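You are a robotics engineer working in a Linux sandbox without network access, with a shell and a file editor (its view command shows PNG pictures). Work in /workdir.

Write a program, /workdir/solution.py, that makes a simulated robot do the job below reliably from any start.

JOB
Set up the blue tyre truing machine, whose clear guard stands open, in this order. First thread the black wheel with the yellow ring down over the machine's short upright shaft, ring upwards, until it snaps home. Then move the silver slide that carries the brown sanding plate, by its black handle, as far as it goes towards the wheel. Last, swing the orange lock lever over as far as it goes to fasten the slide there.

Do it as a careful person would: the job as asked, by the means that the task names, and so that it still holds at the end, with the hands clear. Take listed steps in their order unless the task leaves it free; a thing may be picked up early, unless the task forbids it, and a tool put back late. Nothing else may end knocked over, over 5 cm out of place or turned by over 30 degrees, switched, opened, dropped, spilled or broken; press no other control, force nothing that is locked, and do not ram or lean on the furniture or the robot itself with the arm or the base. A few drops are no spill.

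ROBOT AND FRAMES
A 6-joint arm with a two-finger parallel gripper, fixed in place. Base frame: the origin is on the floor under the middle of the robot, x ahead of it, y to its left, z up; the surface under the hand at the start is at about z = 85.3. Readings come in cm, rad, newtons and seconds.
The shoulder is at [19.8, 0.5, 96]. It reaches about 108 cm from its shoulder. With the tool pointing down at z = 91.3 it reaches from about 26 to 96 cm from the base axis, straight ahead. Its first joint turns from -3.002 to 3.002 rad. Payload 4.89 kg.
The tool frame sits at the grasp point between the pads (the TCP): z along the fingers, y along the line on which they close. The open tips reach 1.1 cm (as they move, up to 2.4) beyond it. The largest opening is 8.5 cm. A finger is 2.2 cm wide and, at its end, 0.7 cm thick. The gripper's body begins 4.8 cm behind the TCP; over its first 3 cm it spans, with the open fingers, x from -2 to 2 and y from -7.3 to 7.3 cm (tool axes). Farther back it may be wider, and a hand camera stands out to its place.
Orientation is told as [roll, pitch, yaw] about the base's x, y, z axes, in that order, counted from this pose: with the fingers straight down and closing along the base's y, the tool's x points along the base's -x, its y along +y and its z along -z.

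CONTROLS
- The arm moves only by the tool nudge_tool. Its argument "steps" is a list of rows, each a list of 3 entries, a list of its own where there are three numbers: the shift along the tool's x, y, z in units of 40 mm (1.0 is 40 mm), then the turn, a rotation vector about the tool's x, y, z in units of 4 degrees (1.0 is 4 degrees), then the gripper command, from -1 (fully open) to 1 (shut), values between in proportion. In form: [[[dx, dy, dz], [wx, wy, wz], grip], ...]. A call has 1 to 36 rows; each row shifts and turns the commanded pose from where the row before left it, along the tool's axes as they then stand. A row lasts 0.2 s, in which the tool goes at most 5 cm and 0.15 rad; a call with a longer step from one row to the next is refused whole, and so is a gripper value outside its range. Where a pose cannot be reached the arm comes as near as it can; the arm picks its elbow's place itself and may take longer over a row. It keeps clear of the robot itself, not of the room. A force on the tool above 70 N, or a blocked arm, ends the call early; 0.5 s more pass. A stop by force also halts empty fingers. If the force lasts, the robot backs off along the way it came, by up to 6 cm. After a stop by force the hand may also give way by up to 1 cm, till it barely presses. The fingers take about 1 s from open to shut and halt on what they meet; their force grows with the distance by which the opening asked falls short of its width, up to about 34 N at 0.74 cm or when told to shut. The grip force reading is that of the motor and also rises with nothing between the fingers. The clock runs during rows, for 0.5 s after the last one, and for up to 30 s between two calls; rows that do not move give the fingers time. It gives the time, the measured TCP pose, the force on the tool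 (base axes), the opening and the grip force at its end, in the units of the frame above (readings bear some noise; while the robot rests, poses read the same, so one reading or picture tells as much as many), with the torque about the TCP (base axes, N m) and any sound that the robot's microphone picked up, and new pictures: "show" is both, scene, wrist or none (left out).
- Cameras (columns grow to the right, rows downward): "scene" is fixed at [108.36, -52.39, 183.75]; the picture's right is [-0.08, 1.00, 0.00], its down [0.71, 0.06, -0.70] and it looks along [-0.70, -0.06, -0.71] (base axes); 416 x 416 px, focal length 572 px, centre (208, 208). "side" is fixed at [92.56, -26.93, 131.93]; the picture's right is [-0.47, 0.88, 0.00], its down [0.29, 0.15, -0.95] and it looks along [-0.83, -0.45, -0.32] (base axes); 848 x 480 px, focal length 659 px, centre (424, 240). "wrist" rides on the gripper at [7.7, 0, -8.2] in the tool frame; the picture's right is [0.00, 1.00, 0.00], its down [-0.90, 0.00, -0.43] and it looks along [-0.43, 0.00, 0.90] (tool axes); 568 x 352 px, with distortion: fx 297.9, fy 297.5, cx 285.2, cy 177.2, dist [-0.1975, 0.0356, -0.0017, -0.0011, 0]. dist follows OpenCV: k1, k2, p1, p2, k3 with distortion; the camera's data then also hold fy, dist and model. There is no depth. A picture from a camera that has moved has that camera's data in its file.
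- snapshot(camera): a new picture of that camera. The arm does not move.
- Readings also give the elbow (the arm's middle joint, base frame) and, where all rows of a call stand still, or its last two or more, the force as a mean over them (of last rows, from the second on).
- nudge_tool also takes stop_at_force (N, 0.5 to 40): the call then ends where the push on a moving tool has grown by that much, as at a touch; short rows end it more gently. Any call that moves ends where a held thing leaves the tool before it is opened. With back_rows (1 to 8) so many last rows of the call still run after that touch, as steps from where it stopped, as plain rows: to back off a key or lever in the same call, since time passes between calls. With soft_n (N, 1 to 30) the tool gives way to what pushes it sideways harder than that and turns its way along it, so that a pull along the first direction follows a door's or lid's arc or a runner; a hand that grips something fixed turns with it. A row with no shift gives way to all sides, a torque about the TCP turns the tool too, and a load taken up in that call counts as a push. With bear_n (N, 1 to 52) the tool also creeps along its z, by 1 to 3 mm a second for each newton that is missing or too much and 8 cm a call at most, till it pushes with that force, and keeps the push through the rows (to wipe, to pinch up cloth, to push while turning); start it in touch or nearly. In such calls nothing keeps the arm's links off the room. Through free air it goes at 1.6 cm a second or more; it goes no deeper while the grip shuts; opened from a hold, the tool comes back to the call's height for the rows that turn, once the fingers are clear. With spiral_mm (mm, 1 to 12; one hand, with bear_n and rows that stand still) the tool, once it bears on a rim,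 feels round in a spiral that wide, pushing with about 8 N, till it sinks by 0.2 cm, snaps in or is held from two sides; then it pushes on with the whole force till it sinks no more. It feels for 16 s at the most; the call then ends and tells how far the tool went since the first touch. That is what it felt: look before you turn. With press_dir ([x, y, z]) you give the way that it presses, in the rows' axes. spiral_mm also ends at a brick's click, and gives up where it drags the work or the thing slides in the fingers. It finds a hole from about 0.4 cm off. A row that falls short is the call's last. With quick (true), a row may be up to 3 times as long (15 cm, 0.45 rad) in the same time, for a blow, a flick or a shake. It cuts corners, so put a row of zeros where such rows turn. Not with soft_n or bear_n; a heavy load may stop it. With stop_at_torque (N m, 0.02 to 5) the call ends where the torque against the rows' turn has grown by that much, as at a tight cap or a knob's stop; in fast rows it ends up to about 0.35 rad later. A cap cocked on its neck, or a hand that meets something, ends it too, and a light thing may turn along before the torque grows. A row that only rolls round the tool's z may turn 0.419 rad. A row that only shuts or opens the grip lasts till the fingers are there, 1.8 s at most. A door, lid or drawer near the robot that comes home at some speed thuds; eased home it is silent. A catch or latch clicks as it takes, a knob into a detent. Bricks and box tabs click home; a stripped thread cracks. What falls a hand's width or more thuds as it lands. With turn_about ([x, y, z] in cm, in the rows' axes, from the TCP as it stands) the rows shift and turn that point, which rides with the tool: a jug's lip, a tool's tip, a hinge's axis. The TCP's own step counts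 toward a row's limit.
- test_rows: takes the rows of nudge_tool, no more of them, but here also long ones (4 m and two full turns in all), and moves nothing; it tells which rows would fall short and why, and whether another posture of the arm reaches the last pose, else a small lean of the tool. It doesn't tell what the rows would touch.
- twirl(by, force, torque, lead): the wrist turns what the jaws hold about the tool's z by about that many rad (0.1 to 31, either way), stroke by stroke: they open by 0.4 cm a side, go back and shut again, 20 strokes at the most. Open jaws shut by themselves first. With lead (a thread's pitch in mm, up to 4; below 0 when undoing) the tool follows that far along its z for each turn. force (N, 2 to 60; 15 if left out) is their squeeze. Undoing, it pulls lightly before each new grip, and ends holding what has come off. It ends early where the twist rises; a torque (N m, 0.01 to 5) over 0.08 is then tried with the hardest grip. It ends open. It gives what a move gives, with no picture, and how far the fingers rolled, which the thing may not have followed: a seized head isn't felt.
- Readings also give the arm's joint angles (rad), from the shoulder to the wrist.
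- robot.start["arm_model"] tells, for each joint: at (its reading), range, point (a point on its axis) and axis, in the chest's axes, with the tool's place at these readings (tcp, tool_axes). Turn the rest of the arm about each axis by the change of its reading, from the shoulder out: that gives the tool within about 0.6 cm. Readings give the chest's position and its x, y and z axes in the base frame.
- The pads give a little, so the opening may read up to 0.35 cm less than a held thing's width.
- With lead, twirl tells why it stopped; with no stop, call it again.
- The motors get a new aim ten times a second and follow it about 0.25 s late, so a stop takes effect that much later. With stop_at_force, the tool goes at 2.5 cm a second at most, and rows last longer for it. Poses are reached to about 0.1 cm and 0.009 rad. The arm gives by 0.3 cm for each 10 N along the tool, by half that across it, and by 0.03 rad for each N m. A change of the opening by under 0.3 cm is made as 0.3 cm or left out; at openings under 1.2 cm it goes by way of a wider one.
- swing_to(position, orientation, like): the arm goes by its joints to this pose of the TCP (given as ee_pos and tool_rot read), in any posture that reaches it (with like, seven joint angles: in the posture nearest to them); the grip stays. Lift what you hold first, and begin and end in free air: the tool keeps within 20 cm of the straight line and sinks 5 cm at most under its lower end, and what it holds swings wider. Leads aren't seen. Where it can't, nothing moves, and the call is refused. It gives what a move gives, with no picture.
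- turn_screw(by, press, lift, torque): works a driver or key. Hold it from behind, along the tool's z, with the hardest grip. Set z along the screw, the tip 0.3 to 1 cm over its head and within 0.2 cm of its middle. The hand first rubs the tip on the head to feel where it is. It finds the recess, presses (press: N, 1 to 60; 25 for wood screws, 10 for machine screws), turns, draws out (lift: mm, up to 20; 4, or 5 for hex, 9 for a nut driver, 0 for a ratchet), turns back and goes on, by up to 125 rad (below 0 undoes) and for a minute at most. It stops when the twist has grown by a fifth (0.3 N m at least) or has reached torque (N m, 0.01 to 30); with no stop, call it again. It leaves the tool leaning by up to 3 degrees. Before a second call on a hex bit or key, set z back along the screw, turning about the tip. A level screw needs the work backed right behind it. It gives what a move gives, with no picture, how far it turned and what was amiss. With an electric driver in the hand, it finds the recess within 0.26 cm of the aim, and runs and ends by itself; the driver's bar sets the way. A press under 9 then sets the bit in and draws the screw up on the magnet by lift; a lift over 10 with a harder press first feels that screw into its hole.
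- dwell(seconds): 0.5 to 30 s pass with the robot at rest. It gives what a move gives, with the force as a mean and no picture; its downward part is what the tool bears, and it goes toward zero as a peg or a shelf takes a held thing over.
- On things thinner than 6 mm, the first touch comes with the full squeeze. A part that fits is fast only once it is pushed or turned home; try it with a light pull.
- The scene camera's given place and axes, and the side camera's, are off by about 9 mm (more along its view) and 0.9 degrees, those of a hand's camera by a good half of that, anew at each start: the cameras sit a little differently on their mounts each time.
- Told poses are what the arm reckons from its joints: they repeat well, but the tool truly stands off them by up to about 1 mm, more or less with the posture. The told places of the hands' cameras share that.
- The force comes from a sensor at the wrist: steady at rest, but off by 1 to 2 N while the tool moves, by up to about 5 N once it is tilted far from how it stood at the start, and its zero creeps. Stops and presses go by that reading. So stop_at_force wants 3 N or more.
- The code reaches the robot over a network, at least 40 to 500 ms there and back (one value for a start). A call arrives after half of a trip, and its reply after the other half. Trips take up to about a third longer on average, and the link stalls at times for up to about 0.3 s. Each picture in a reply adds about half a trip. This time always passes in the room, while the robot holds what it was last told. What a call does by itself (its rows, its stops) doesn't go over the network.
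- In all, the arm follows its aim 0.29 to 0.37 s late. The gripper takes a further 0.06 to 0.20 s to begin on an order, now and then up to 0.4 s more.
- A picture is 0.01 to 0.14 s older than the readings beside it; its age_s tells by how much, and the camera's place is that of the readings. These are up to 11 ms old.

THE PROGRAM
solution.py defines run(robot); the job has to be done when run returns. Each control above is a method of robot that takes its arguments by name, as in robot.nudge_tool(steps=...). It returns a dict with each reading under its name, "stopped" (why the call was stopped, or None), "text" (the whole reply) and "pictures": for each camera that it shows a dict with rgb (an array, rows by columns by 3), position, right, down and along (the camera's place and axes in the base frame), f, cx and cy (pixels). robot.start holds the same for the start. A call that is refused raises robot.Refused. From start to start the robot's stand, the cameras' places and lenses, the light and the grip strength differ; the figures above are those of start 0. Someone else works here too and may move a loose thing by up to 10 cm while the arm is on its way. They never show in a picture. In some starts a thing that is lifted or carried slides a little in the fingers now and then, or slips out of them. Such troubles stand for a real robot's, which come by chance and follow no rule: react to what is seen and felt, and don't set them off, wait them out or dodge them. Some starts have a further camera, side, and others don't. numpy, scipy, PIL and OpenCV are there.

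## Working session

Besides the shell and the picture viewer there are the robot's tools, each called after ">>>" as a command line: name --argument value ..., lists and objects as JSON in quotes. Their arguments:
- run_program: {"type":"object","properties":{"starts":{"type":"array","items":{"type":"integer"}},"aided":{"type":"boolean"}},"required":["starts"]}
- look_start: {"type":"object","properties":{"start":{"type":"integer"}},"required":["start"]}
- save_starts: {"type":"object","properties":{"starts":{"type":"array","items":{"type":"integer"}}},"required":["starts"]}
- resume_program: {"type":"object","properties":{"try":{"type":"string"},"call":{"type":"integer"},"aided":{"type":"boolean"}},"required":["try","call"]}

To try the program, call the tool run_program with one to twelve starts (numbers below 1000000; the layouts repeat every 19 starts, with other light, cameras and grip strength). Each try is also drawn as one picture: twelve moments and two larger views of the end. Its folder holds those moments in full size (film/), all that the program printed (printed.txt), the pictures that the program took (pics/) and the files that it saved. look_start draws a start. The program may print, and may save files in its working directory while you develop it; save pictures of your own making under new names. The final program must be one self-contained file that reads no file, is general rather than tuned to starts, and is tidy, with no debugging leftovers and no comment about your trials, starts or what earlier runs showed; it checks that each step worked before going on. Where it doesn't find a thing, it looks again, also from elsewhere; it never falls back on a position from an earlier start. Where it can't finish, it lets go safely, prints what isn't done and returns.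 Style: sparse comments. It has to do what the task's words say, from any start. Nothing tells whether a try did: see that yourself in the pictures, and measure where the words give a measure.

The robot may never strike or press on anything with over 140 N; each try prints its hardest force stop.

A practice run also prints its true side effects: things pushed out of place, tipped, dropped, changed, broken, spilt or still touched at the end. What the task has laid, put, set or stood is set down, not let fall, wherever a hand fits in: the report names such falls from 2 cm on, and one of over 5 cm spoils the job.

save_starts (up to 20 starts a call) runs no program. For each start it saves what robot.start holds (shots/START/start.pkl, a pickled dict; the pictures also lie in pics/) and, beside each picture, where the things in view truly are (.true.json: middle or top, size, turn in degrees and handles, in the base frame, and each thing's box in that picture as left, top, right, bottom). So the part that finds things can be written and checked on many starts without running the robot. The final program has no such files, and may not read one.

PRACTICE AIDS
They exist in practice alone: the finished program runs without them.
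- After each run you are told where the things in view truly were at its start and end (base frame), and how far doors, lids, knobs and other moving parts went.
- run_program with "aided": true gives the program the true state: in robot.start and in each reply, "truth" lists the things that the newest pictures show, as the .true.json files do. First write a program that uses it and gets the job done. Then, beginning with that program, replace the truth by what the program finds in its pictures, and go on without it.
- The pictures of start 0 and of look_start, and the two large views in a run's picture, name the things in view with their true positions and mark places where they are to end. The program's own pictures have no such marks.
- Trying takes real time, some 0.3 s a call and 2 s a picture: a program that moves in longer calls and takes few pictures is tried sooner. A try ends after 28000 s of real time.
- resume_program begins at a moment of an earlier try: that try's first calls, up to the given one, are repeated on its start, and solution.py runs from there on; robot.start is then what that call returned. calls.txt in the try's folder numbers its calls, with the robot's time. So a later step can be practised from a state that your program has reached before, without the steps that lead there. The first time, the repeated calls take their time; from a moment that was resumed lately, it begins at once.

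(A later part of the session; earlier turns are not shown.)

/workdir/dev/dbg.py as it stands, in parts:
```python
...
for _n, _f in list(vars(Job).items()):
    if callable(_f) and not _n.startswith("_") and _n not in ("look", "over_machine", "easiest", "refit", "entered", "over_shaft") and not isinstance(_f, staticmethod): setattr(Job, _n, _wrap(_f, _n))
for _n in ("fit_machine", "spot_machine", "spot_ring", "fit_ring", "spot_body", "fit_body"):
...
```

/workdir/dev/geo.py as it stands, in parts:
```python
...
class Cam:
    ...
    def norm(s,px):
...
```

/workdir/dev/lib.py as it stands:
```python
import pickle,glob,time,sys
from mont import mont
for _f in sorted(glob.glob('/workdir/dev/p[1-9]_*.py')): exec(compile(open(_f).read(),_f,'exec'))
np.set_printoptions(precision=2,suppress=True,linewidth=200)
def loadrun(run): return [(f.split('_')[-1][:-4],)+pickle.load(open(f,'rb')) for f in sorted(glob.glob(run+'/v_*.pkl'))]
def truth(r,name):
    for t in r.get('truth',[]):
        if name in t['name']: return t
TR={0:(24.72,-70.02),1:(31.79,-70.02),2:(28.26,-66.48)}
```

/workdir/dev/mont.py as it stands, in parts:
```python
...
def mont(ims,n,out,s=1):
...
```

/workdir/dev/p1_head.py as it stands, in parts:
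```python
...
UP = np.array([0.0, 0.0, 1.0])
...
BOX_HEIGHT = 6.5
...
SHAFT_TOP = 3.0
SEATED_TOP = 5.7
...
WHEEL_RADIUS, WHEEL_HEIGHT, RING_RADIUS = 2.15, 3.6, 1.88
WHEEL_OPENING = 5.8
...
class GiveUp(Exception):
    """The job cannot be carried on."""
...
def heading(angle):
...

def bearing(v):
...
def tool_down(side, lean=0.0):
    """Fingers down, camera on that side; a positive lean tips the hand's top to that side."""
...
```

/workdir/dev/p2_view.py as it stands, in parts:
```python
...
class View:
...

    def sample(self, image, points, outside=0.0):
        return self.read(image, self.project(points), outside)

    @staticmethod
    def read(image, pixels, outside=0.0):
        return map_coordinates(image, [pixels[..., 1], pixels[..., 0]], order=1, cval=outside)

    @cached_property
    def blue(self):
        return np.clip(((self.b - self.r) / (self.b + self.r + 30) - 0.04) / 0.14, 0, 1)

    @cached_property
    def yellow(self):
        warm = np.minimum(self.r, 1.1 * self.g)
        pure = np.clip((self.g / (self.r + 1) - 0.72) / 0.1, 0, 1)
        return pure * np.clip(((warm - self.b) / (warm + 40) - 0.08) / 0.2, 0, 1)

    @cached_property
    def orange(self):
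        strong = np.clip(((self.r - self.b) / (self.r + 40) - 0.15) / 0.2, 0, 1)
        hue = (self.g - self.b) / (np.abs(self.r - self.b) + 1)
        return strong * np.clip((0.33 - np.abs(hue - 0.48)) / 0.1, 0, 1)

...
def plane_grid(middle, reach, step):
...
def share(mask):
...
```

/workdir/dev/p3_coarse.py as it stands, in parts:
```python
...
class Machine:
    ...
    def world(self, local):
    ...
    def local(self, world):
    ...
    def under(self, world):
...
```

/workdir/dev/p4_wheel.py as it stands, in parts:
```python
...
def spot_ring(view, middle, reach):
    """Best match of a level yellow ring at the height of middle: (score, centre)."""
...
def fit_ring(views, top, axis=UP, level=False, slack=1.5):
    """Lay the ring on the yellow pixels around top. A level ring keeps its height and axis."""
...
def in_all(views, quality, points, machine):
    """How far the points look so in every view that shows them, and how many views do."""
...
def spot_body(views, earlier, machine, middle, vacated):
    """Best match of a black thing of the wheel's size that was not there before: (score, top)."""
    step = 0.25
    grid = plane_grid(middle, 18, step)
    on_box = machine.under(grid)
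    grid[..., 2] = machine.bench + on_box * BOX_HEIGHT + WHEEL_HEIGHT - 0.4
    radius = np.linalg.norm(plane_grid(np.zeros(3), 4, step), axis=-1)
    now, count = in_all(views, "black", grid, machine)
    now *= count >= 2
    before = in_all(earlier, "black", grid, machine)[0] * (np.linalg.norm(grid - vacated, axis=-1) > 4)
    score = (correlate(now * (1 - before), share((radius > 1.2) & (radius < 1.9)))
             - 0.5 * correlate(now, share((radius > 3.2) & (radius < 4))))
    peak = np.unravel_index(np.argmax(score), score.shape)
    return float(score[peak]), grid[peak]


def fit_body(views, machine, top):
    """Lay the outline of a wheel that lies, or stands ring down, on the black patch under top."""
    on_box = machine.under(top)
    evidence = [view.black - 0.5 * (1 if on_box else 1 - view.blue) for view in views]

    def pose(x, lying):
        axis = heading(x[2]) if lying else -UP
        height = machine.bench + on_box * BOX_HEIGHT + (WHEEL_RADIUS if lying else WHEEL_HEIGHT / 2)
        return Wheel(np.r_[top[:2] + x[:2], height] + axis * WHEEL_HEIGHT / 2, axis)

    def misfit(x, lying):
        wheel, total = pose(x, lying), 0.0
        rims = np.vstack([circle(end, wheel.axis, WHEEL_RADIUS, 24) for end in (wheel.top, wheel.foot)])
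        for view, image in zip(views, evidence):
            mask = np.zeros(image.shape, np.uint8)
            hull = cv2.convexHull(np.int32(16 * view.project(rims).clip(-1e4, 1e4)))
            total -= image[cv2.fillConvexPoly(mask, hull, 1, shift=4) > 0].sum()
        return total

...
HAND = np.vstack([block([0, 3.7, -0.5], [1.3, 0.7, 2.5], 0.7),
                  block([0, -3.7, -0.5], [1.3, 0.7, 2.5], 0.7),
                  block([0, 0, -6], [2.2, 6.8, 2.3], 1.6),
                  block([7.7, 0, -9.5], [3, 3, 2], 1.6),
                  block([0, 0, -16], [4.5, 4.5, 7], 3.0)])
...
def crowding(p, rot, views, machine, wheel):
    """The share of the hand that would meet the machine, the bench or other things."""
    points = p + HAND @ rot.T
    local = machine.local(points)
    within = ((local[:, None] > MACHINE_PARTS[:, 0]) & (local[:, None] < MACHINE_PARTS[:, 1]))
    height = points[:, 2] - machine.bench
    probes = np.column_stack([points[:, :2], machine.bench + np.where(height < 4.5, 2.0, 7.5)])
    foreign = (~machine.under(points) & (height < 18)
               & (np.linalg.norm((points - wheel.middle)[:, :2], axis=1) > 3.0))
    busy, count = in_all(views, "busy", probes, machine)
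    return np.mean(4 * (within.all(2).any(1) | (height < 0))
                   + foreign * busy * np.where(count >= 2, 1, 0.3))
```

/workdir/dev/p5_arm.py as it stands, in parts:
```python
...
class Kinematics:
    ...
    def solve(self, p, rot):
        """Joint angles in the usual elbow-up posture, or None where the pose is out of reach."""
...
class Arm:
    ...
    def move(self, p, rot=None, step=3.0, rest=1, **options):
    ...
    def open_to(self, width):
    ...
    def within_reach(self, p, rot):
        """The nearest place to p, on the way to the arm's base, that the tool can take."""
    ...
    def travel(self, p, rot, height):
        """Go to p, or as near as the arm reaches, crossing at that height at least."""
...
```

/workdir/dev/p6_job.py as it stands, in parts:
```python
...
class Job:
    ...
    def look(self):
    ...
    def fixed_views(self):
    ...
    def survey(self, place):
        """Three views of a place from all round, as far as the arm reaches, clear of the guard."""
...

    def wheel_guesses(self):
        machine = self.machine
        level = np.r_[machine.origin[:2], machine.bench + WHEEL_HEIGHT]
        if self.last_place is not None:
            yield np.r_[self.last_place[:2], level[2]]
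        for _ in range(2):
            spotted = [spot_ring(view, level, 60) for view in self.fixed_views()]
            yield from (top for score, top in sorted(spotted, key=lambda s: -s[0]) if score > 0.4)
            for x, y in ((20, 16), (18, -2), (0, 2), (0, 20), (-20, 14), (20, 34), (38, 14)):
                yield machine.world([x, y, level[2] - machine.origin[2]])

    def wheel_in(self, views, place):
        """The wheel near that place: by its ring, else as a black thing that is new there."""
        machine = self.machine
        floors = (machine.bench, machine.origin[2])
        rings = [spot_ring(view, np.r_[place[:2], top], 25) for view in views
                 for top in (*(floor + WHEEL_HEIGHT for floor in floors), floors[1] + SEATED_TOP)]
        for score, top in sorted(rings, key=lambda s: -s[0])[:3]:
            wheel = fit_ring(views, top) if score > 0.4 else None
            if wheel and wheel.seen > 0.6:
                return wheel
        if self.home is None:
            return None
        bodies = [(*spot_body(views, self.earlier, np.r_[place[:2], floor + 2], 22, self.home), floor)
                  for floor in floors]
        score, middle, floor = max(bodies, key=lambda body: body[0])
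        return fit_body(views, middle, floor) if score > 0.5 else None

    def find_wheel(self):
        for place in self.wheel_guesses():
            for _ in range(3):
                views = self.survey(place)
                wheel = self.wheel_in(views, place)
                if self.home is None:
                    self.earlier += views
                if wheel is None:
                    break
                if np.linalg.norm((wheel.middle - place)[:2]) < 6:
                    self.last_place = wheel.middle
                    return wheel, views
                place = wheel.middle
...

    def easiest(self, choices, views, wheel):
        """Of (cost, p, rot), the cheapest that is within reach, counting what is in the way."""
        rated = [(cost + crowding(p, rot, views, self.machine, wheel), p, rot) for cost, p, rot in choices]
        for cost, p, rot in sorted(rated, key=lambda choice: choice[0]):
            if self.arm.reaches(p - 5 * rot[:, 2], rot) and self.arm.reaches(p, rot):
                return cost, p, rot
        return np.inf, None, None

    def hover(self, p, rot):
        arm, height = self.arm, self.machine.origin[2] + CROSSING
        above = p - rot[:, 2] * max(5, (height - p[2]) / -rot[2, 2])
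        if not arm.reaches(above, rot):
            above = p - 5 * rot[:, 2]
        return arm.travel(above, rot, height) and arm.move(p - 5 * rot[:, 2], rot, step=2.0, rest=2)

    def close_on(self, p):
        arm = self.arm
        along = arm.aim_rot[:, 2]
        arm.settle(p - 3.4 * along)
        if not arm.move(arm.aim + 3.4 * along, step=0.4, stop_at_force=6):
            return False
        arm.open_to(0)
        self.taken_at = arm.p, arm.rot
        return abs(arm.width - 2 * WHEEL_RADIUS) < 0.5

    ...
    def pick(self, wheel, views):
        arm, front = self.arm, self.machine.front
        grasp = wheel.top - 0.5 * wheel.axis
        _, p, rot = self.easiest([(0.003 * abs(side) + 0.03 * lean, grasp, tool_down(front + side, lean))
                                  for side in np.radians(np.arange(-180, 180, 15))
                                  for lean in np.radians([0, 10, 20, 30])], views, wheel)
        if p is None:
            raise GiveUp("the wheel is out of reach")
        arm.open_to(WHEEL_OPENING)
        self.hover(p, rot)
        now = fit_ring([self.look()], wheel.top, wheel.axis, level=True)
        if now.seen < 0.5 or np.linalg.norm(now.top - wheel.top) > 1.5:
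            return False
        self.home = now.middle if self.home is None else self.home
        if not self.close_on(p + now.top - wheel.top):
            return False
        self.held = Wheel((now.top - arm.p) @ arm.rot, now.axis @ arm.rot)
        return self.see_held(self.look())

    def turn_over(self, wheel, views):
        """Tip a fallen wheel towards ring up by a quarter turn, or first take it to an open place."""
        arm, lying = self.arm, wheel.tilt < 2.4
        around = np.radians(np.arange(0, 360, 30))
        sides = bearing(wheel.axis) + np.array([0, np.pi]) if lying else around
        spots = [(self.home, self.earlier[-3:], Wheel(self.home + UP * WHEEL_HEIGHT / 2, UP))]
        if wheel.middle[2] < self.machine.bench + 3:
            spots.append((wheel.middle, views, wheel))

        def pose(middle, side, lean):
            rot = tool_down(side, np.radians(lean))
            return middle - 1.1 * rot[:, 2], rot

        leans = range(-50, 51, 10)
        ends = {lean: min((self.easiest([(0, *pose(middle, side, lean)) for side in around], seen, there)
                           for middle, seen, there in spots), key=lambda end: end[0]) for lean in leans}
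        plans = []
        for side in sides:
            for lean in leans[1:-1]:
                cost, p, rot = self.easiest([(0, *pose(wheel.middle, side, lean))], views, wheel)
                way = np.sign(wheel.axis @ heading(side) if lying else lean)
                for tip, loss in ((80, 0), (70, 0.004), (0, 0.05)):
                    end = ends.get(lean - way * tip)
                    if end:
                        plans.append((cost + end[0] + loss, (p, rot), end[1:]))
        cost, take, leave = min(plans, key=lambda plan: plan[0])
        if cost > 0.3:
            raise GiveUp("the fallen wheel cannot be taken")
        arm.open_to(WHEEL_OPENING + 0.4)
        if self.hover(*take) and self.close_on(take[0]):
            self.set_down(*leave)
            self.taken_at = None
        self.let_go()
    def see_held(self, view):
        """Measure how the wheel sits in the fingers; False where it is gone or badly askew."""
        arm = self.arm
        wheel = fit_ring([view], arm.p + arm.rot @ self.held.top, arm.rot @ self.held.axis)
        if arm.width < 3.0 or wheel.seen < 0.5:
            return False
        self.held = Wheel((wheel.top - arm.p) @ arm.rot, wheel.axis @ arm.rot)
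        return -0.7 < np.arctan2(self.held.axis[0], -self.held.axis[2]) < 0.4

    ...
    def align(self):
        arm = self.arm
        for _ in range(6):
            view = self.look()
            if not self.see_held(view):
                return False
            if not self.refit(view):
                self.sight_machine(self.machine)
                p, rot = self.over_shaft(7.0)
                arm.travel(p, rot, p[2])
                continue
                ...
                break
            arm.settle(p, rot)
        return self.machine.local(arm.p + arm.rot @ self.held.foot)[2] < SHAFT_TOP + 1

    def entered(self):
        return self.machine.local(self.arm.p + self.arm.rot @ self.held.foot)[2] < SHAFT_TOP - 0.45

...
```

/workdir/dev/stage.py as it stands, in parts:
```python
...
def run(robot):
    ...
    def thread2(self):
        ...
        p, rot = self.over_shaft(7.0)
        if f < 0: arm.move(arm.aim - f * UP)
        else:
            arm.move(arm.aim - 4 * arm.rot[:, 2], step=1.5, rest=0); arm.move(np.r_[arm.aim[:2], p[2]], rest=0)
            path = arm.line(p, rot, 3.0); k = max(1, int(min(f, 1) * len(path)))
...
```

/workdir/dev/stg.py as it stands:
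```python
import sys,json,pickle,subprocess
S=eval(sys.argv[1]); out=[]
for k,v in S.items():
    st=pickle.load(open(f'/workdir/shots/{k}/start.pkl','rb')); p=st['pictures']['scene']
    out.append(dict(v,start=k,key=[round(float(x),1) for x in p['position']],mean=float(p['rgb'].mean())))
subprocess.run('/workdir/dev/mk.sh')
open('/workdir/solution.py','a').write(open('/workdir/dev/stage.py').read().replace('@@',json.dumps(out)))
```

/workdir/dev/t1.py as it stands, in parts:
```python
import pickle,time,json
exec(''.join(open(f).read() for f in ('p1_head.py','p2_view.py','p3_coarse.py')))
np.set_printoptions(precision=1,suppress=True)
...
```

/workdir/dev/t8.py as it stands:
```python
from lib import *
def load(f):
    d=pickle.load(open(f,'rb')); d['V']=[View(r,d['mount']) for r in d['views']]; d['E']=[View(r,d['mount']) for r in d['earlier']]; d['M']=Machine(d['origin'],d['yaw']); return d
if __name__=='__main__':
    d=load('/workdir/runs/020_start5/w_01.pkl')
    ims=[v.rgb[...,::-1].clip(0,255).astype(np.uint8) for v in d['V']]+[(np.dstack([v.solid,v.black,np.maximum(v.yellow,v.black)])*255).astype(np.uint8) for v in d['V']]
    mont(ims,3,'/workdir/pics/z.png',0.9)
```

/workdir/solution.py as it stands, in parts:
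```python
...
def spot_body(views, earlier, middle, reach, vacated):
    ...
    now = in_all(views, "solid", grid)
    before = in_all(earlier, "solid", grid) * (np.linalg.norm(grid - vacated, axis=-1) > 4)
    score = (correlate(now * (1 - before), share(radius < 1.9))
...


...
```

View /workdir/pics/z.png

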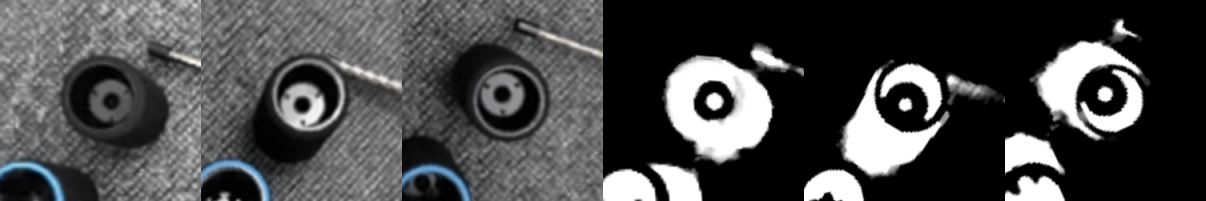

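```bash
cd /workdir/dev
python3 - <<'EOF'
def sub(f,a,b,n=1):
    s=open(f).read(); assert a in s,(f,a); open(f,'w').write(s.replace(a,b) if n==0 else s.replace(a,b,n))
sub('p2_view.py','''    @cached_property
    def busy(self):''','''    @cached_property
    def solid(self):
        """Black, with gaps such as a wheel's shiny hub closed."""
        return cv2.morphologyEx(self.black, cv2.MORPH_CLOSE,
                                cv2.getStructuringElement(cv2.MORPH_ELLIPSE, (25, 25)))

    @cached_property
    def busy(self):''')
sub('p4_wheel.py','now, count = in_all(views, "black", grid, machine)','now, count = in_all(views, "solid", grid, machine)')
sub('p4_wheel.py','before = in_all(earlier, "black", grid','before = in_all(earlier, "solid", grid')
sub('p4_wheel.py','share((radius > 1.2) & (radius < 1.9)))','share(radius < 1.8))')
sub('p4_wheel.py','''    evidence = [view.black - 0.5 * (1 if on_box else 1 - view.blue) for view in views]
''','''    evidence = {lying: [(view.black if lying else view.solid) - 0.5 * (1 if on_box else 1 - view.blue)
                        for view in views] for lying in (False, True)}
''')
sub('p4_wheel.py','zip(views, evidence)','zip(views, evidence[lying])')
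EOF
python3 t9.py | awk '$0 !~ /12\.[67]/' | cut -c1-110
```

```text
1.0 [19.72 16.24 -3.3 ] [19.62 16.13 -4.35] [-0.01 -1.    0.  ]
0.97 [19.55 15.35 -3.3 ] [19.34 15.49 -4.7 ] [ 0.  0. -1.]
02 at [38. 12.] 0.52 [31.3 -0.6] -> [31.87  0.74 -4.7 ] [ 0.  0. -1.]
03 at [41. -4.] 0.28 [38.8 11.8]
07 at [-10.  -1.] 0.32 [5.6 6.8]
09 at [0. 2.] 0.40 [11.3 14.4] -> [12.89 16.11 -4.35] [ 0.99 -0.14  0.  ]
12 at [-0. 20.] 0.37 [8.6 9.2]
13 at [-19.   8.] 0.34 [-6.6  0.2]
15 at [-20.  14.] 0.43 [-10.3  26.2] -> [-9.4  33.11 -4.7 ] [ 0.  0. -1.]
16 at [ 2. 19.] 0.74 [12.8  8. ] -> [12.38  6.69 -4.35] [ 0.98 -0.2   0.  ]
17 at [-20.   8.] 0.36 [-6.5  0.3]
18 at [20. 34.] 0.33 [36.6 35.7]
21 at [38. 14.] 0.37 [30.9  2.7]
22 at [44. 28.] 0.36 [51.1 16.9]
23 at [42. 13.] 0.47 [31.1  2.6] -> [31.87  1.26 -4.7 ] [ 0.  0. -1.]
26 at [-5.  7.] 0.28 [-6.3  1.1]
28 at [36. 10.] 0.36 [37.2 -3.5]
29 at [41. -4.] 0.28 [38.5 11.9]
30 at [0. 2.] 0.44 [11.3 14.4] -> [12.85 16.14 -4.35] [ 1.   -0.04  0.  ]
33 at [-0. 20.] 0.40 [8.6 9.2] -> [12.31  6.86 -4.35] [ 0.96 -0.29  0.  ]
35 at [  4. -13.] 0.44 [-2.4  4.5] -> [-2.77  4.76  2.15] [ 0.01 -1.    0.  ]
36 at [-20.  14.] 0.48 [-10.3  26.5] -> [-9.43 34.02 -4.7 ] [ 0.  0. -1.]
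37 at [-1. 25.] 0.44 [6.3 9.5] -> [12.23  7.12 -4.35] [ 0.97 -0.23  0.  ]
39 at [20. 34.] 0.32 [36.6 36.1]
42 at [38. 14.] 0.34 [30.7  2.9]
43 at [62. 10.] 0.29 [51.5 17. ]
```

```bash
cd /workdir/dev
python3 - <<'EOF'
def sub(f,a,b,n=1):
    s=open(f).read(); assert a in s,(f,a); open(f,'w').write(s.replace(a,b) if n==0 else s.replace(a,b,n))
f='p6_job.py'
s=open(f).read()
a=s.index('    def wheel_guesses'); b=s.index('    def easiest')
s=s[:a]+'''    def wheel_guesses(self):
        machine = self.machine
        level = np.r_[machine.origin[:2], machine.bench + WHEEL_HEIGHT]
        if self.last_place is not None:
            yield np.r_[self.last_place[:2], level[2]]
        for sweep in (((20, 14), (18, -2), (0, 2), (2, 18)), ((20, 32), (36, 14), (-18, 8))):
            spotted = [spot_ring(view, level, 60) for view in self.fixed_views()]
            yield from (top for score, top in sorted(spotted, key=lambda s: -s[0]) if score > 0.4)
            yield from (level + machine.axes @ [x, y, 0] for x, y in sweep)

    def wheel_in(self, views, place):
        """The wheel near that place: by its ring, else as a black thing that is new there."""
        machine = self.machine
        tops = machine.origin[2] + np.array([WHEEL_HEIGHT - BOX_HEIGHT, WHEEL_HEIGHT, SEATED_TOP])
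        rings = [spot_ring(view, np.r_[place[:2], top], 25) for view in views for top in tops]
        for score, top in sorted(rings, key=lambda s: -s[0])[:3]:
            wheel = fit_ring(views, top) if score > 0.4 else None
            if wheel and wheel.seen > 0.6:
                return wheel
        if self.home is None:
            return None
        score, top = spot_body(views, self.earlier, machine, place, self.home)
        return fit_body(views, machine, top) if score > 0.62 else None

    def find_wheel(self):
        for place in self.wheel_guesses():
            for _ in range(3):
                views = self.survey(place)
                wheel = self.wheel_in(views, place)
                if self.home is None:
                    self.earlier += views
                if wheel is None:
                    break
                if np.linalg.norm((wheel.middle - place)[:2]) < 6:
                    self.last_place = wheel.middle
                    return wheel, views
                place = wheel.middle
        raise GiveUp("the wheel was not found")

'''+s[b:]
open(f,'w').write(s)
sub(f,"        return arm.travel(above, rot, height) and arm.move(p - 5 * rot[:, 2], rot, step=2.0, rest=2)",
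"""        return (arm.travel(above, rot, height)
                and arm.move(p - 5 * rot[:, 2], rot, step=0.5, rest=2, stop_at_force=8))""")
sub(f,"return abs(arm.width - 2 * WHEEL_RADIUS) < 0.5","return WHEEL_HEIGHT - 0.4 < arm.width < 2 * WHEEL_RADIUS + 0.5")
sub(f,'''        arm.open_to(WHEEL_OPENING)
        self.hover(p, rot)
        now = fit_ring([self.look()], wheel.top, wheel.axis, level=True)
        if now.seen < 0.5 or np.linalg.norm(now.top - wheel.top) > 1.5:
''','''        arm.open_to(WHEEL_OPENING)
        if not self.hover(p, rot):
            return False
        now = fit_ring([self.look()], wheel.top, wheel.axis, level=True)
        if now.seen < 0.5 or np.linalg.norm(now.top - wheel.top) > 1.5:
''')
sub(f,"sides = bearing(wheel.axis) + np.array([0, np.pi]) if lying else around","sides = bearing(wheel.axis) + np.radians([0, 90, 180, 270]) if lying else around")
sub(f,'''                way = np.sign(wheel.axis @ heading(side) if lying else lean)
                for tip, loss in ((80, 0), (70, 0.004), (0, 0.05)):
                    end = ends.get(lean - way * tip)
                    if end:
''','''                way = round(wheel.axis @ heading(side)) if lying else np.sign(lean)
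                for tip, loss in ((80, 0), (70, 0.004), (0, 0.05)):
                    end = ends.get(lean - way * tip)
                    if end and (way or not tip):
''')
sub(f,"        return -0.7 < np.arctan2(self.held.axis[0], -self.held.axis[2]) < 0.4",
"        return abs(self.held.middle[0]) < 1.8 and -0.7 < np.arctan2(self.held.axis[0], -self.held.axis[2]) < 0.4")
sub(f,"        return self.machine.local(self.arm.p + self.arm.rot @ self.held.foot)[2] < SHAFT_TOP - 0.45",
"        return self.arm.snapped or self.foot_height() < SHAFT_TOP - 0.45")
sub(f,"        return self.machine.local(arm.p + arm.rot @ self.held.foot)[2] < SHAFT_TOP + 1\n",
"""        return self.foot_height() < SHAFT_TOP + 1

    def foot_height(self):
        return self.machine.local(self.arm.p + self.arm.rot @ self.held.foot)[2]
""")
sub('p4_wheel.py','np.mean(4 * (within','np.mean(20 * (within')
sub('dbg.py','"entered",','"entered", "foot_height", "wheel_guesses",')
sub('stage.py','arm.move(np.r_[arm.aim[:2], p[2]], rest=0)','arm.move(arm.within_reach(np.r_[arm.aim[:2], p[2]], arm.rot), rest=0)')
sub('stage.py',"        if f < 0: arm.move(arm.aim - f * UP)\n","""        if isinstance(f, list):
            r = tool_down(self.machine.front + np.radians(f[3]), np.radians(f[4])); q = self.machine.world(f[:3]) - r @ self.held.foot
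            arm.move(arm.aim - 4 * arm.rot[:, 2]); arm.travel(q, r, self.machine.origin[2] + 12)
        elif f < 0: arm.move(arm.aim - f * UP)
""")
EOF
python3 stg.py "{5:dict(drops=[0.6]),8:dict(drops=[[5.7,-1.5,3.6,0,0]]),9:dict(drops=[[17,12,0,0,-50]]),10:dict(drops=[[3,8.6,6,0,0]])}"
```

```text
1162 ../solution.py
```

>>> run_program --starts '[5,8,9,10]' --aided true

```text
start 5: the program ran to its end; ended at 444 s after 196 calls; force stops 0; side effects: none; picture: runs/021_start5/film.png
truly, at the start (base frame, cm): truer arbor middle [30.1, -71.1, 93.8], turned to 0.0 degrees (shut 0.0, open 360.0); truer feed slide middle [24.2, -65.2, 93.8], slid to 0.0 (shut 0.0, open 2.6); truer feed lock lever middle [24.9, -62.2, 94.2], turned to 0.0 degrees (shut 0.0, open 70.0); tyre warmer plug middle [-6.1, -62.7, 94.2], turned 135.0 degrees; tyre truer plug middle [5.2, -74.0, 94.2], turned 135.0 degrees; tyre warmer cord middle [2.7, -54.7, 86.1]; tyre warmer lid middle [19.0, -41.8, 93.4], turned to -0.0 degrees (shut 0.0, open 105.0); tyre truer cord middle [10.8, -71.1, 86.7]; sprung abrasive plate middle [26.7, -67.7, 95.8], slid to -0.0 (shut 0.0, open 0.3); truer guard middle [22.5, -78.2, 96.5], turned to 105.0 degrees (shut 0.0, open 105.0); tyre warmer middle [21.2, -39.6, 88.9], turned 135.0 degrees; warmer heat dial middle [22.9, -32.0, 92.5], turned to 0.0 degrees (shut 0.0, open 140.0); tyre truer middle [28.3, -66.5, 90.9], turned 135.0 degrees
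truly, at the end (base frame, cm): truer arbor middle [30.1, -71.1, 93.8], turned to -1.1 degrees (shut 0.0, open 360.0); truer feed slide middle [26.0, -67.1, 93.8], slid to 2.6 (shut 0.0, open 2.6); truer feed lock lever middle [26.4, -62.5, 94.2], turned to 70.0 degrees (shut 0.0, open 70.0); sprung abrasive plate middle [28.5, -69.5, 95.8], slid to 0.06 (shut 0.0, open 0.3); yellow-ringed rear wheel middle [30.1, -71.1, 95.7], turned 61.0 degrees; truer guard middle [22.5, -78.2, 96.5], turned to 105.0 degrees (shut 0.0, open 105.0); tyre truer middle [28.3, -66.5, 90.9], turned 135.0 degrees; truer power switch middle [38.2, -67.9, 92.4], slid to 0.0 (shut 0.0, open 1.0); tyre truer plug middle [5.2, -74.0, 94.2], turned 135.0 degrees; tyre truer cord middle [10.8, -71.1, 86.7]; tyre warmer lid middle [19.0, -41.8, 93.4], turned to -0.0 degrees (shut 0.0, open 105.0); tyre warmer plug middle [-6.1, -62.7, 94.2], turned 135.0 degrees; tyre warmer cord middle [2.7, -54.7, 86.1]; hex driver middle [46.0, -48.2, 93.8], turned 135.0 degrees; tyre warmer middle [21.2, -39.6, 88.9], turned 135.0 degrees; blue-ringed rear wheel middle [49.5, -64.3, 87.1], turned -175.0 degrees
truly, parts that move: truer arbor turns from 0 (shut) to 360 (open) degrees: 0 at the start, -1.1 to 0 on the way, -1.1 at the end; truer feed slide slides from 0 (shut) to 26 (open) mm: 0 at the start, 0 to 26 on the way, 26 at the end; truer feed lock lever turns from 0 (shut) to 70 (open) degrees: 0 at the start, 0 to 70 on the way, 70 at the end; tyre warmer lid turns from 0 (shut) to 105 (open) degrees: -0 at the start, -0 to -0 on the way, -0 at the end; sprung abrasive plate slides from 0 (shut) to 3 (open) mm: -0 at the start, -0 to 0.6 on the way, 0.6 at the end; truer guard turns from 0 (shut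) to 105 (open) degrees: 105 at the start, 105 to 105 on the way, 105 at the end; warmer heat dial turns from 0 (shut) to 140 (open) degrees: 0 at the start, 0 to 0 on the way, 0 at the end; truer power switch slides from 0 (shut) to 10 (open) mm: 0 at the start, 0 to 0 on the way, 0 at the end
{'drops': [0.6], 'start': 5}
saw ([20.1, 17.0, -4.6], 2, 137) true [([20.0, 16.9, -4.5], 0)]
saw ([12.6, 6.4, -4.3], 90, -45) true [([12.8, 6.4, -4.1], 90)]
saw ([20.1, 17.0, -4.3], 90, -1) true [([20.3, 17.1, -4.2], 90)]
saw ([20.1, 16.8, -4.3], 90, -1) true [([20.3, 16.9, -4.1], 90)]
saw ([20.0, 17.1, -4.3], 90, 147) true [([20.1, 17.1, -4.1], 90)]
saw ([20.4, 18.0, -4.6], 2, 135) true [([20.3, 17.9, -4.5], 0)]
Done: the wheel is home, the slide is at its stop and the lever is locked.

start 8: the program ran to its end; ended at 587 s after 240 calls; force stops 0; side effects: rear wheel tipped; truer feed was not taken as far as it goes; truer lock was not taken as far as it goes; picture: runs/021_start8/film.png
truly, at the start (base frame, cm): truer arbor middle [30.1, -71.1, 93.8], turned to 0.0 degrees (shut 0.0, open 360.0); truer feed slide middle [24.2, -65.2, 93.8], slid to 0.0 (shut 0.0, open 2.6); truer feed lock lever middle [24.9, -62.2, 94.2], turned to 0.0 degrees (shut 0.0, open 70.0); tyre warmer lid middle [19.0, -41.8, 93.4], turned to -0.0 degrees (shut 0.0, open 105.0); warmer heat dial middle [22.9, -32.0, 92.5], turned to 0.0 degrees (shut 0.0, open 140.0); sprung abrasive plate middle [26.7, -67.7, 95.8], slid to -0.0 (shut 0.0, open 0.3); tyre warmer middle [21.2, -39.6, 88.9], turned 135.0 degrees; hex driver middle [46.0, -48.2, 93.8], turned 135.0 degrees; tyre truer middle [28.3, -66.5, 90.9], turned 135.0 degrees; truer power switch middle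 [38.2, -67.9, 92.4], slid to 0.0 (shut 0.0, open 1.0); hex driver middle [48.6, -50.7, 93.8], turned 135.0 degrees; sponge middle [46.0, -38.9, 86.9]; truer guard middle [22.5, -78.2, 96.5], turned to 105.0 degrees (shut 0.0, open 105.0); hex driver middle [51.1, -53.2, 93.8], turned 135.0 degrees; tyre warmer cord middle [2.7, -54.7, 86.1]; driver stand middle [49.9, -52.0, 87.6], turned 135.0 degrees
truly, at the end (base frame, cm): truer arbor middle [30.1, -71.1, 93.8], turned to 0.5 degrees (shut 0.0, open 360.0); truer feed slide middle [24.2, -65.2, 93.8], slid to 0.0 (shut 0.0, open 2.6); truer feed lock lever middle [24.9, -62.2, 94.2], turned to 0.0 degrees (shut 0.0, open 70.0); yellow-ringed rear wheel middle [54.5, -68.8, 87.4], turned 60.0 degrees; blue-ringed rear wheel middle [49.5, -64.3, 87.1], turned -175.0 degrees; hex driver middle [53.7, -55.8, 93.8], turned 135.0 degrees; truer power switch middle [38.2, -67.9, 92.4], slid to 0.0 (shut 0.0, open 1.0); hex driver middle [51.1, -53.2, 93.8], turned 135.0 degrees; treaded touring wheel middle [48.5, -83.1, 89.8], turned -162.0 degrees; nut driver middle [62.2, -70.0, 86.2], turned -70.0 degrees; hex driver middle [48.6, -50.7, 93.8], turned 135.0 degrees; driver stand middle [49.9, -52.0, 87.6], turned 135.0 degrees; triangular wishbone middle [61.7, -77.5, 85.6], turned 135.0 degrees; treaded touring wheel middle [48.5, -83.1, 86.9], turned 175.0 degrees; hex driver middle [46.0, -48.2, 93.8], turned 135.0 degrees; arched wishbone middle [60.7, -83.5, 85.6], turned 135.0 degrees
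truly, parts that move: truer arbor turns from 0 (shut) to 360 (open) degrees: 0 at the start, 0 to 0.5 on the way, 0.5 at the end; truer feed slide slides from 0 (shut) to 26 (open) mm: 0 at the start, 0 to 0 on the way, 0 at the end; truer feed lock lever turns from 0 (shut) to 70 (open) degrees: 0 at the start, 0 to 0 on the way, 0 at the end; tyre warmer lid turns from 0 (shut) to 105 (open) degrees: -0 at the start, -0 to -0 on the way, -0 at the end; warmer heat dial turns from 0 (shut) to 140 (open) degrees: 0 at the start, 0 to 0 on the way, 0 at the end; sprung abrasive plate slides from 0 (shut) to 3 (open) mm: -0 at the start, -0 to -0 on the way, -0 at the end; truer power switch slides from 0 (shut) to 10 (open) mm: 0 at the start, 0 to 0 on the way, 0 at the end; truer guard turns from 0 (shut) to 105 (open) degrees: 105 at the start, 105 to 105 on the way, 105 at the end
{'drops': [[5.7, -1.5, 3.6, 0, 0]], 'start': 8}
saw ([20.0, 17.1, -4.7], 1, 156) true [([19.8, 16.9, -4.6], 0)]
saw ([8.7, 2.0, 1.8], 180, -180) true [([8.6, 2.0, 1.8], 180)]
saw ([19.4, 16.6, -4.3], 90, -33) true [([19.5, 16.5, -4.2], 90)]
saw ([20.0, 17.2, -4.3], 90, -33) true [([20.1, 17.2, -4.2], 90)]
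saw ([20.0, 16.9, -4.3], 90, -34) true [([20.1, 16.9, -4.3], 90)]
saw ([20.0, 17.0, -4.3], 90, -34) true [([20.1, 17.0, -4.3], 90)]
saw ([20.1, 16.9, -4.3], 90, -32) true [([20.1, 16.9, -4.3], 90)]
saw ([20.1, 16.9, -4.3], 90, -34) true [([20.2, 16.8, -4.3], 90)]
saw ([20.0, 17.0, -4.3], 90, -34) true [([20.1, 17.0, -4.2], 90)]
saw ([20.0, 17.0, -4.3], 90, -35) true [([20.2, 17.0, -4.3], 90)]
Not done: thread the wheel onto the shaft; move the slide up to the wheel; swing the lock lever over (the wheel did not snap home).

start 9: the program ran to its end; ended at 634 s after 240 calls; force stops 0; side effects: rear wheel tipped; truer feed was not taken as far as it goes; truer lock was not taken as far as it goes; picture: runs/021_start9/film.png
truly, at the start (base frame, cm): truer arbor middle [26.5, -74.6, 93.8], turned to 0.0 degrees (shut 0.0, open 360.0); truer feed slide middle [20.7, -68.8, 93.8], slid to 0.0 (shut 0.0, open 2.6); truer feed lock lever middle [21.3, -65.7, 94.2], turned to 0.0 degrees (shut 0.0, open 70.0); dusting brush middle [57.9, -42.0, 85.8], turned -155.0 degrees; sponge middle [42.4, -42.4, 86.9]; microfibre cloth middle [34.7, -23.7, 85.3], its own corners [[49.0, -22.6, 85.3], [34.0, -9.7, 85.3], [21.1, -24.7, 85.6], [36.0, -37.5, 85.3]], 100% lying open; hex driver middle [42.5, -51.7, 93.8], turned 135.0 degrees; hex driver middle [45.0, -54.2, 93.8], turned 135.0 degrees; hex driver middle [47.6, -56.8, 93.8], turned 135.0 degrees; driver stand middle [46.3, -55.5, 87.6], turned 135.0 degrees; hex driver middle [50.1, -59.3, 93.8], turned 135.0 degrees; spur gear middle [66.2, -53.5, 85.9], turned 135.0 degrees; warmer heat dial middle [19.4, -35.5, 92.5], turned to 0.0 degrees (shut 0.0, open 140.0)
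truly, at the end (base frame, cm): truer arbor middle [26.5, -74.6, 93.8], turned to 0.0 degrees (shut 0.0, open 360.0); truer feed slide middle [20.7, -68.8, 93.8], slid to 0.0 (shut 0.0, open 2.6); truer feed lock lever middle [21.3, -65.7, 94.2], turned to 0.0 degrees (shut 0.0, open 70.0); yellow-ringed rear wheel middle [50.9, -72.2, 87.5], turned 180.0 degrees; blue-ringed rear wheel middle [46.0, -67.9, 87.1], turned -175.0 degrees; hex driver middle [50.1, -59.3, 93.8], turned 135.0 degrees; truer power switch middle [34.6, -71.4, 92.4], slid to 0.0 (shut 0.0, open 1.0); nut driver middle [58.6, -73.6, 86.2], turned -69.0 degrees; treaded touring wheel middle [45.0, -86.6, 89.8], turned -162.0 degrees; hex driver middle [47.6, -56.8, 93.8], turned 135.0 degrees; triangular wishbone middle [58.1, -81.0, 85.6], turned 135.0 degrees; treaded touring wheel middle [45.0, -86.6, 86.9], turned 175.0 degrees; hex driver middle [45.0, -54.2, 93.8], turned 135.0 degrees; driver stand middle [46.3, -55.5, 87.6], turned 135.0 degrees; arched wishbone middle [57.1, -87.0, 85.6], turned 135.0 degrees; tyre caddy middle [45.8, -90.2, 87.7], turned 102.0 degrees
truly, parts that move: truer arbor turns from 0 (shut) to 360 (open) degrees: 0 at the start, 0 to 0 on the way, 0 at the end; truer feed slide slides from 0 (shut) to 26 (open) mm: 0 at the start, 0 to 0 on the way, 0 at the end; truer feed lock lever turns from 0 (shut) to 70 (open) degrees: 0 at the start, 0 to 0 on the way, 0 at the end; warmer heat dial turns from 0 (shut) to 140 (open) degrees: 0 at the start, 0 to 0 on the way, 0 at the end; sprung abrasive plate slides from 0 (shut) to 3 (open) mm: -0 at the start, -0 to -0 on the way, -0 at the end; truer power switch slides from 0 (shut) to 10 (open) mm: 0 at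 the start, 0 to 0 on the way, 0 at the end; truer guard turns from 0 (shut) to 105 (open) degrees: 105 at the start, 105 to 105 on the way, 105 at the end; tyre warmer lid turns from 0 (shut) to 105 (open) degrees: -0 at the start, -0 to -0 on the way, -0 at the end
{'drops': [[17, 12, 0, 0, -50]], 'start': 9}
saw ([20.1, 17.0, -4.7], 2, 136) true [([19.8, 17.1, -4.6], 0)]
#38 None ['out of reach, approached as far as the arm can: row 2 (row 2: joint 3 at its end (1 is at the shoulder); short by 1.6 cm and 0.0 rad)']
saw ([13.2, 10.1, -4.3], 90, -140) true [([13.2, 10.1, -4.2], 90)]
saw ([19.8, 16.8, -4.3], 90, -2) true [([19.8, 16.9, -4.2], 90)]
saw ([20.1, 16.9, -4.3], 90, -1) true [([20.1, 17.1, -4.3], 90)]
saw ([20.0, 17.1, -4.3], 90, -89) true [([20.1, 17.1, -4.3], 90)]
saw ([20.4, 17.3, -4.3], 90, 0) true [([20.5, 17.4, -4.3], 90)]
saw ([20.0, 17.0, -4.3], 90, -1) true [([20.0, 17.1, -4.3], 90)]
saw ([20.1, 17.0, -4.3], 90, -1) true [([20.0, 17.1, -4.3], 90)]
saw ([20.3, 17.3, -4.3], 90, -1) true [([20.3, 17.4, -4.3], 90)]
saw ([20.4, 17.1, -4.3], 90, 0) true [([20.5, 17.3, -4.3], 90)]
Not done: thread the wheel onto the shaft; move the slide up to the wheel; swing the lock lever over (the wheel did not snap home).

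start 10: the program ran to its end; ended at 135 s after 58 calls; force stops 0; side effects: rear wheel tipped; truer feed was not taken as far as it goes; truer lock was not taken as far as it goes; picture: runs/021_start10/film.png
truly, at the start (base frame, cm): truer arbor middle [33.6, -74.6, 93.8], turned to 0.0 degrees (shut 0.0, open 360.0); truer feed slide middle [27.7, -68.8, 93.8], slid to 0.0 (shut 0.0, open 2.6); truer feed lock lever middle [28.4, -65.7, 94.2], turned to 0.0 degrees (shut 0.0, open 70.0); tyre warmer lid middle [22.6, -45.3, 93.4], turned to -0.0 degrees (shut 0.0, open 105.0); warmer heat dial middle [26.4, -35.5, 92.5], turned to 0.0 degrees (shut 0.0, open 140.0); tyre warmer middle [24.7, -43.1, 88.9], turned 135.0 degrees; hex driver middle [49.6, -51.7, 93.8], turned 135.0 degrees; sprung abrasive plate middle [30.2, -71.2, 95.8], slid to -0.0 (shut 0.0, open 0.3); hex driver middle [52.1, -54.2, 93.8], turned 135.0 degrees; sponge middle [49.5, -42.4, 86.9]; truer power switch middle [41.7, -71.4, 92.4], slid to 0.0 (shut 0.0, open 1.0); hex driver middle [54.7, -56.8, 93.8], turned 135.0 degrees; tyre truer middle [31.8, -70.0, 90.9], turned 135.0 degrees; driver stand middle [53.4, -55.5, 87.6], turned 135.0 degrees; hex driver middle [57.2, -59.3, 93.8], turned 135.0 degrees; microfibre cloth middle [41.7, -23.7, 85.3], its own corners [[56.1, -22.6, 85.3], [41.1, -9.7, 85.3], [28.1, -24.7, 85.6], [43.1, -37.5, 85.3]], 100% lying open
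truly, at the end (base frame, cm): truer arbor middle [33.6, -74.6, 93.8], turned to 0.0 degrees (shut 0.0, open 360.0); truer feed slide middle [27.7, -68.8, 93.8], slid to 0.0 (shut 0.0, open 2.6); truer feed lock lever middle [28.4, -65.7, 94.2], turned to 0.0 degrees (shut 0.0, open 70.0); truer power switch middle [41.7, -71.4, 92.4], slid to 0.0 (shut 0.0, open 1.0); sprung abrasive plate middle [30.2, -71.2, 95.8], slid to -0.0 (shut 0.0, open 0.3); yellow-ringed rear wheel middle [40.8, -65.1, 87.5], turned 135.0 degrees; hex driver middle [54.4, -56.7, 93.8], turned 130.0 degrees; hex driver middle [52.0, -53.9, 93.8], turned 129.0 degrees; hex driver middle [57.0, -59.2, 93.8], turned 121.0 degrees; hex driver middle [49.4, -51.9, 93.8], turned 121.0 degrees; blue-ringed rear wheel middle [53.0, -67.9, 87.1], turned -175.0 degrees; tyre truer middle [31.8, -70.0, 90.9], turned 135.0 degrees; driver stand middle [53.3, -55.4, 87.6], turned 137.0 degrees; truer guard middle [26.0, -81.7, 96.5], turned to 105.0 degrees (shut 0.0, open 105.0); treaded touring wheel middle [52.1, -86.6, 89.8], turned -162.0 degrees; treaded touring wheel middle [52.1, -86.6, 86.9], turned 175.0 degrees
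truly, parts that move: truer arbor turns from 0 (shut) to 360 (open) degrees: 0 at the start, 0 to 0 on the way, 0 at the end; truer feed slide slides from 0 (shut) to 26 (open) mm: 0 at the start, 0 to 0 on the way, 0 at the end; truer feed lock lever turns from 0 (shut) to 70 (open) degrees: 0 at the start, 0 to 0 on the way, 0 at the end; tyre warmer lid turns from 0 (shut) to 105 (open) degrees: -0 at the start, -0 to -0 on the way, -0 at the end; warmer heat dial turns from 0 (shut) to 140 (open) degrees: 0 at the start, 0 to 0 on the way, 0 at the end; sprung abrasive plate slides from 0 (shut) to 3 (open) mm: -0 at the start, -0 to -0 on the way, -0 at the end; truer power switch slides from 0 (shut) to 10 (open) mm: 0 at the start, 0 to 0 on the way, 0 at the end; truer guard turns from 0 (shut) to 105 (open) degrees: 105 at the start, 105 to 105 on the way, 105 at the end
{'drops': [[3, 8.6, 6, 0, 0]], 'start': 10}
saw ([20.1, 17.0, -4.6], 4, 136) true [([20.0, 17.0, -4.6], 0)]
saw ([2.6, 9.7, -4.3], 90, -42) true [([2.8, 9.8, -4.2], 90)]
saw ([2.7, 9.6, -4.3], 90, -43) true [([2.8, 9.8, -4.2], 90)]
Not done: thread the wheel onto the shaft; move the slide up to the wheel; swing the lock lever over (the fallen wheel cannot be taken).
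```

```bash
cd /workdir/dev
cat > t11.py <<'EOF'
from t8 import *
d=load('/workdir/runs/021_start9/w_03.pkl'); M=d['M']
st=pickle.load(open('/workdir/shots/9/start.pkl','rb')); K=Kinematics(st)
sc,top=spot_body(d['V'],d['E'],M,d['place'],d['home']); w=fit_body(d['V'],M,top)
print(len(HAND))
for lean in range(-50,51,10):
    row=[]
    for side in np.radians(np.arange(0,360,30)):
        rot=tool_down(side,np.radians(lean)); p=w.middle-1.1*rot[:,2]
        row.append(f"{crowding(p,rot,d['V'],M,w):5.2f}"+(' ' if K.solve(p-5*rot[:,2],rot) is not None else '*'))
    print(f"{lean:4d}",''.join(row))
EOF
python3 t11.py; sed -n '/> turn_over/,/> find_wheel/p' ../runs/021_start10/log.txt | cut -c1-170 | head -20
```

```text
770
 -50  0.02  0.01  0.00* 0.01* 0.00* 0.00* 0.01* 0.00  0.01  0.03  0.02* 0.00 
 -40  0.01  0.01  0.00* 0.00* 0.00* 0.00* 0.00* 0.00  0.00  0.02  0.01* 0.00 
 -30  0.00  0.01  0.00* 0.00* 0.00* 0.00* 0.00* 0.00  0.00  0.00  0.00* 0.00 
 -20  0.00  0.01  0.00* 0.00* 0.00* 0.00* 0.00* 0.00  0.00  0.00  0.00* 0.00 
 -10  0.00  0.01  0.00  0.00* 0.00* 0.00* 0.00  0.00  0.00  0.00  0.00* 0.00 
   0  0.00  0.01  0.00  0.00  0.00  0.00  0.00  0.01  0.01  0.00  0.00* 0.00 
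  10  0.00  0.00  0.00  0.00  0.00  0.00  0.00  0.01  0.00  0.00* 0.00* 0.00*
  20  0.00* 0.00  0.00  0.01  0.00  0.00  0.03  0.01  0.00* 0.00* 0.00* 0.00*
  30  0.00* 0.00  0.00  0.01  0.01  0.00  0.26  0.01  0.01* 0.01* 0.00* 0.00*
  40  0.01* 0.00  0.00  0.03  0.02  0.00  0.64  0.01  0.03* 0.01* 0.00* 0.00*
  50  0.15* 0.13  0.14  0.18  0.16  0.13  0.93  0.14  0.18* 0.14* 0.13* 0.14*
  > turn_over ( W(top [ 41.92 -66.24  87.32] ax [ 0.74 -0.67 -0.  ] seen 0.00) (  ))
    #46 101.0 3  [37.48, -69.8, 107.16] F [1.57, 1.13, -0.33] w 6.19   [([40.8, -65.1, 87.5], 90)]
    > hover ( [ 41.06 -64.51  88.16] R(side -132 lean -40))
      #47 103.9 10  [51.0, -53.66, 105.68] F [-2.41, -1.42, 2.61] w 6.19   [([40.8, -65.1, 87.5], 90)]
      #48 110.8 36 {'stop_at_force': 8} [44.96, -60.31, 95.17] F [-1.6, -1.3, 5.6] w 6.19 stopped in row 30: the force on the tool changed by as much as was asked; the co
    < hover False
    > let_go ()
      > release ()
        #49 112.3 3  [44.96, -60.26, 95.22] F [-1.71, -1.52, 7.85] w 5.8   [([40.8, -65.1, 87.5], 90)]
        #50 114.4 6  [47.49, -57.4, 99.6] F [-2.2, -2.1, 2.3] w 5.8   [([40.8, -65.1, 87.5], 90)]
  > find_wheel ()
  > turn_over ( W(top [ 41.9  -66.34  87.32] ax [ 0.73 -0.68 -0.  ] seen 0.00) (  ))
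> withdraw ()
  #58 135.1 4  [45.52, -65.04, 114.82] F [-0.6, -0.4, 0.6] w 5.8   [([40.8, -65.1, 87.5], 90)]
```

```bash
cd /workdir/dev
cat > t12.py <<'EOF'
from t8 import *
d=load('/workdir/runs/021_start10/w_01.pkl'); M=d['M']
ims=[]
for V in (d['E'],d['V']):
    for v in V: v.busy=cv2.dilate(v.busy,np.ones((5,5)))
    for z in (2,5,7.5):
        g=M.world(plane_grid(np.array([10,10,z-6.5]),32,0.2))[::-1]
        b,c=in_all(V,'busy',g,M)
        im=np.dstack([b*(c>=2),b*(c>=1),b*(c>=3)+0.3*M.under(g)]).clip(0,1)*255
        ims.append(im.astype(np.uint8))
mont(ims,3,'/workdir/pics/z.png',1.1)
EOF
python3 t12.py
```

```text
(no output)
```

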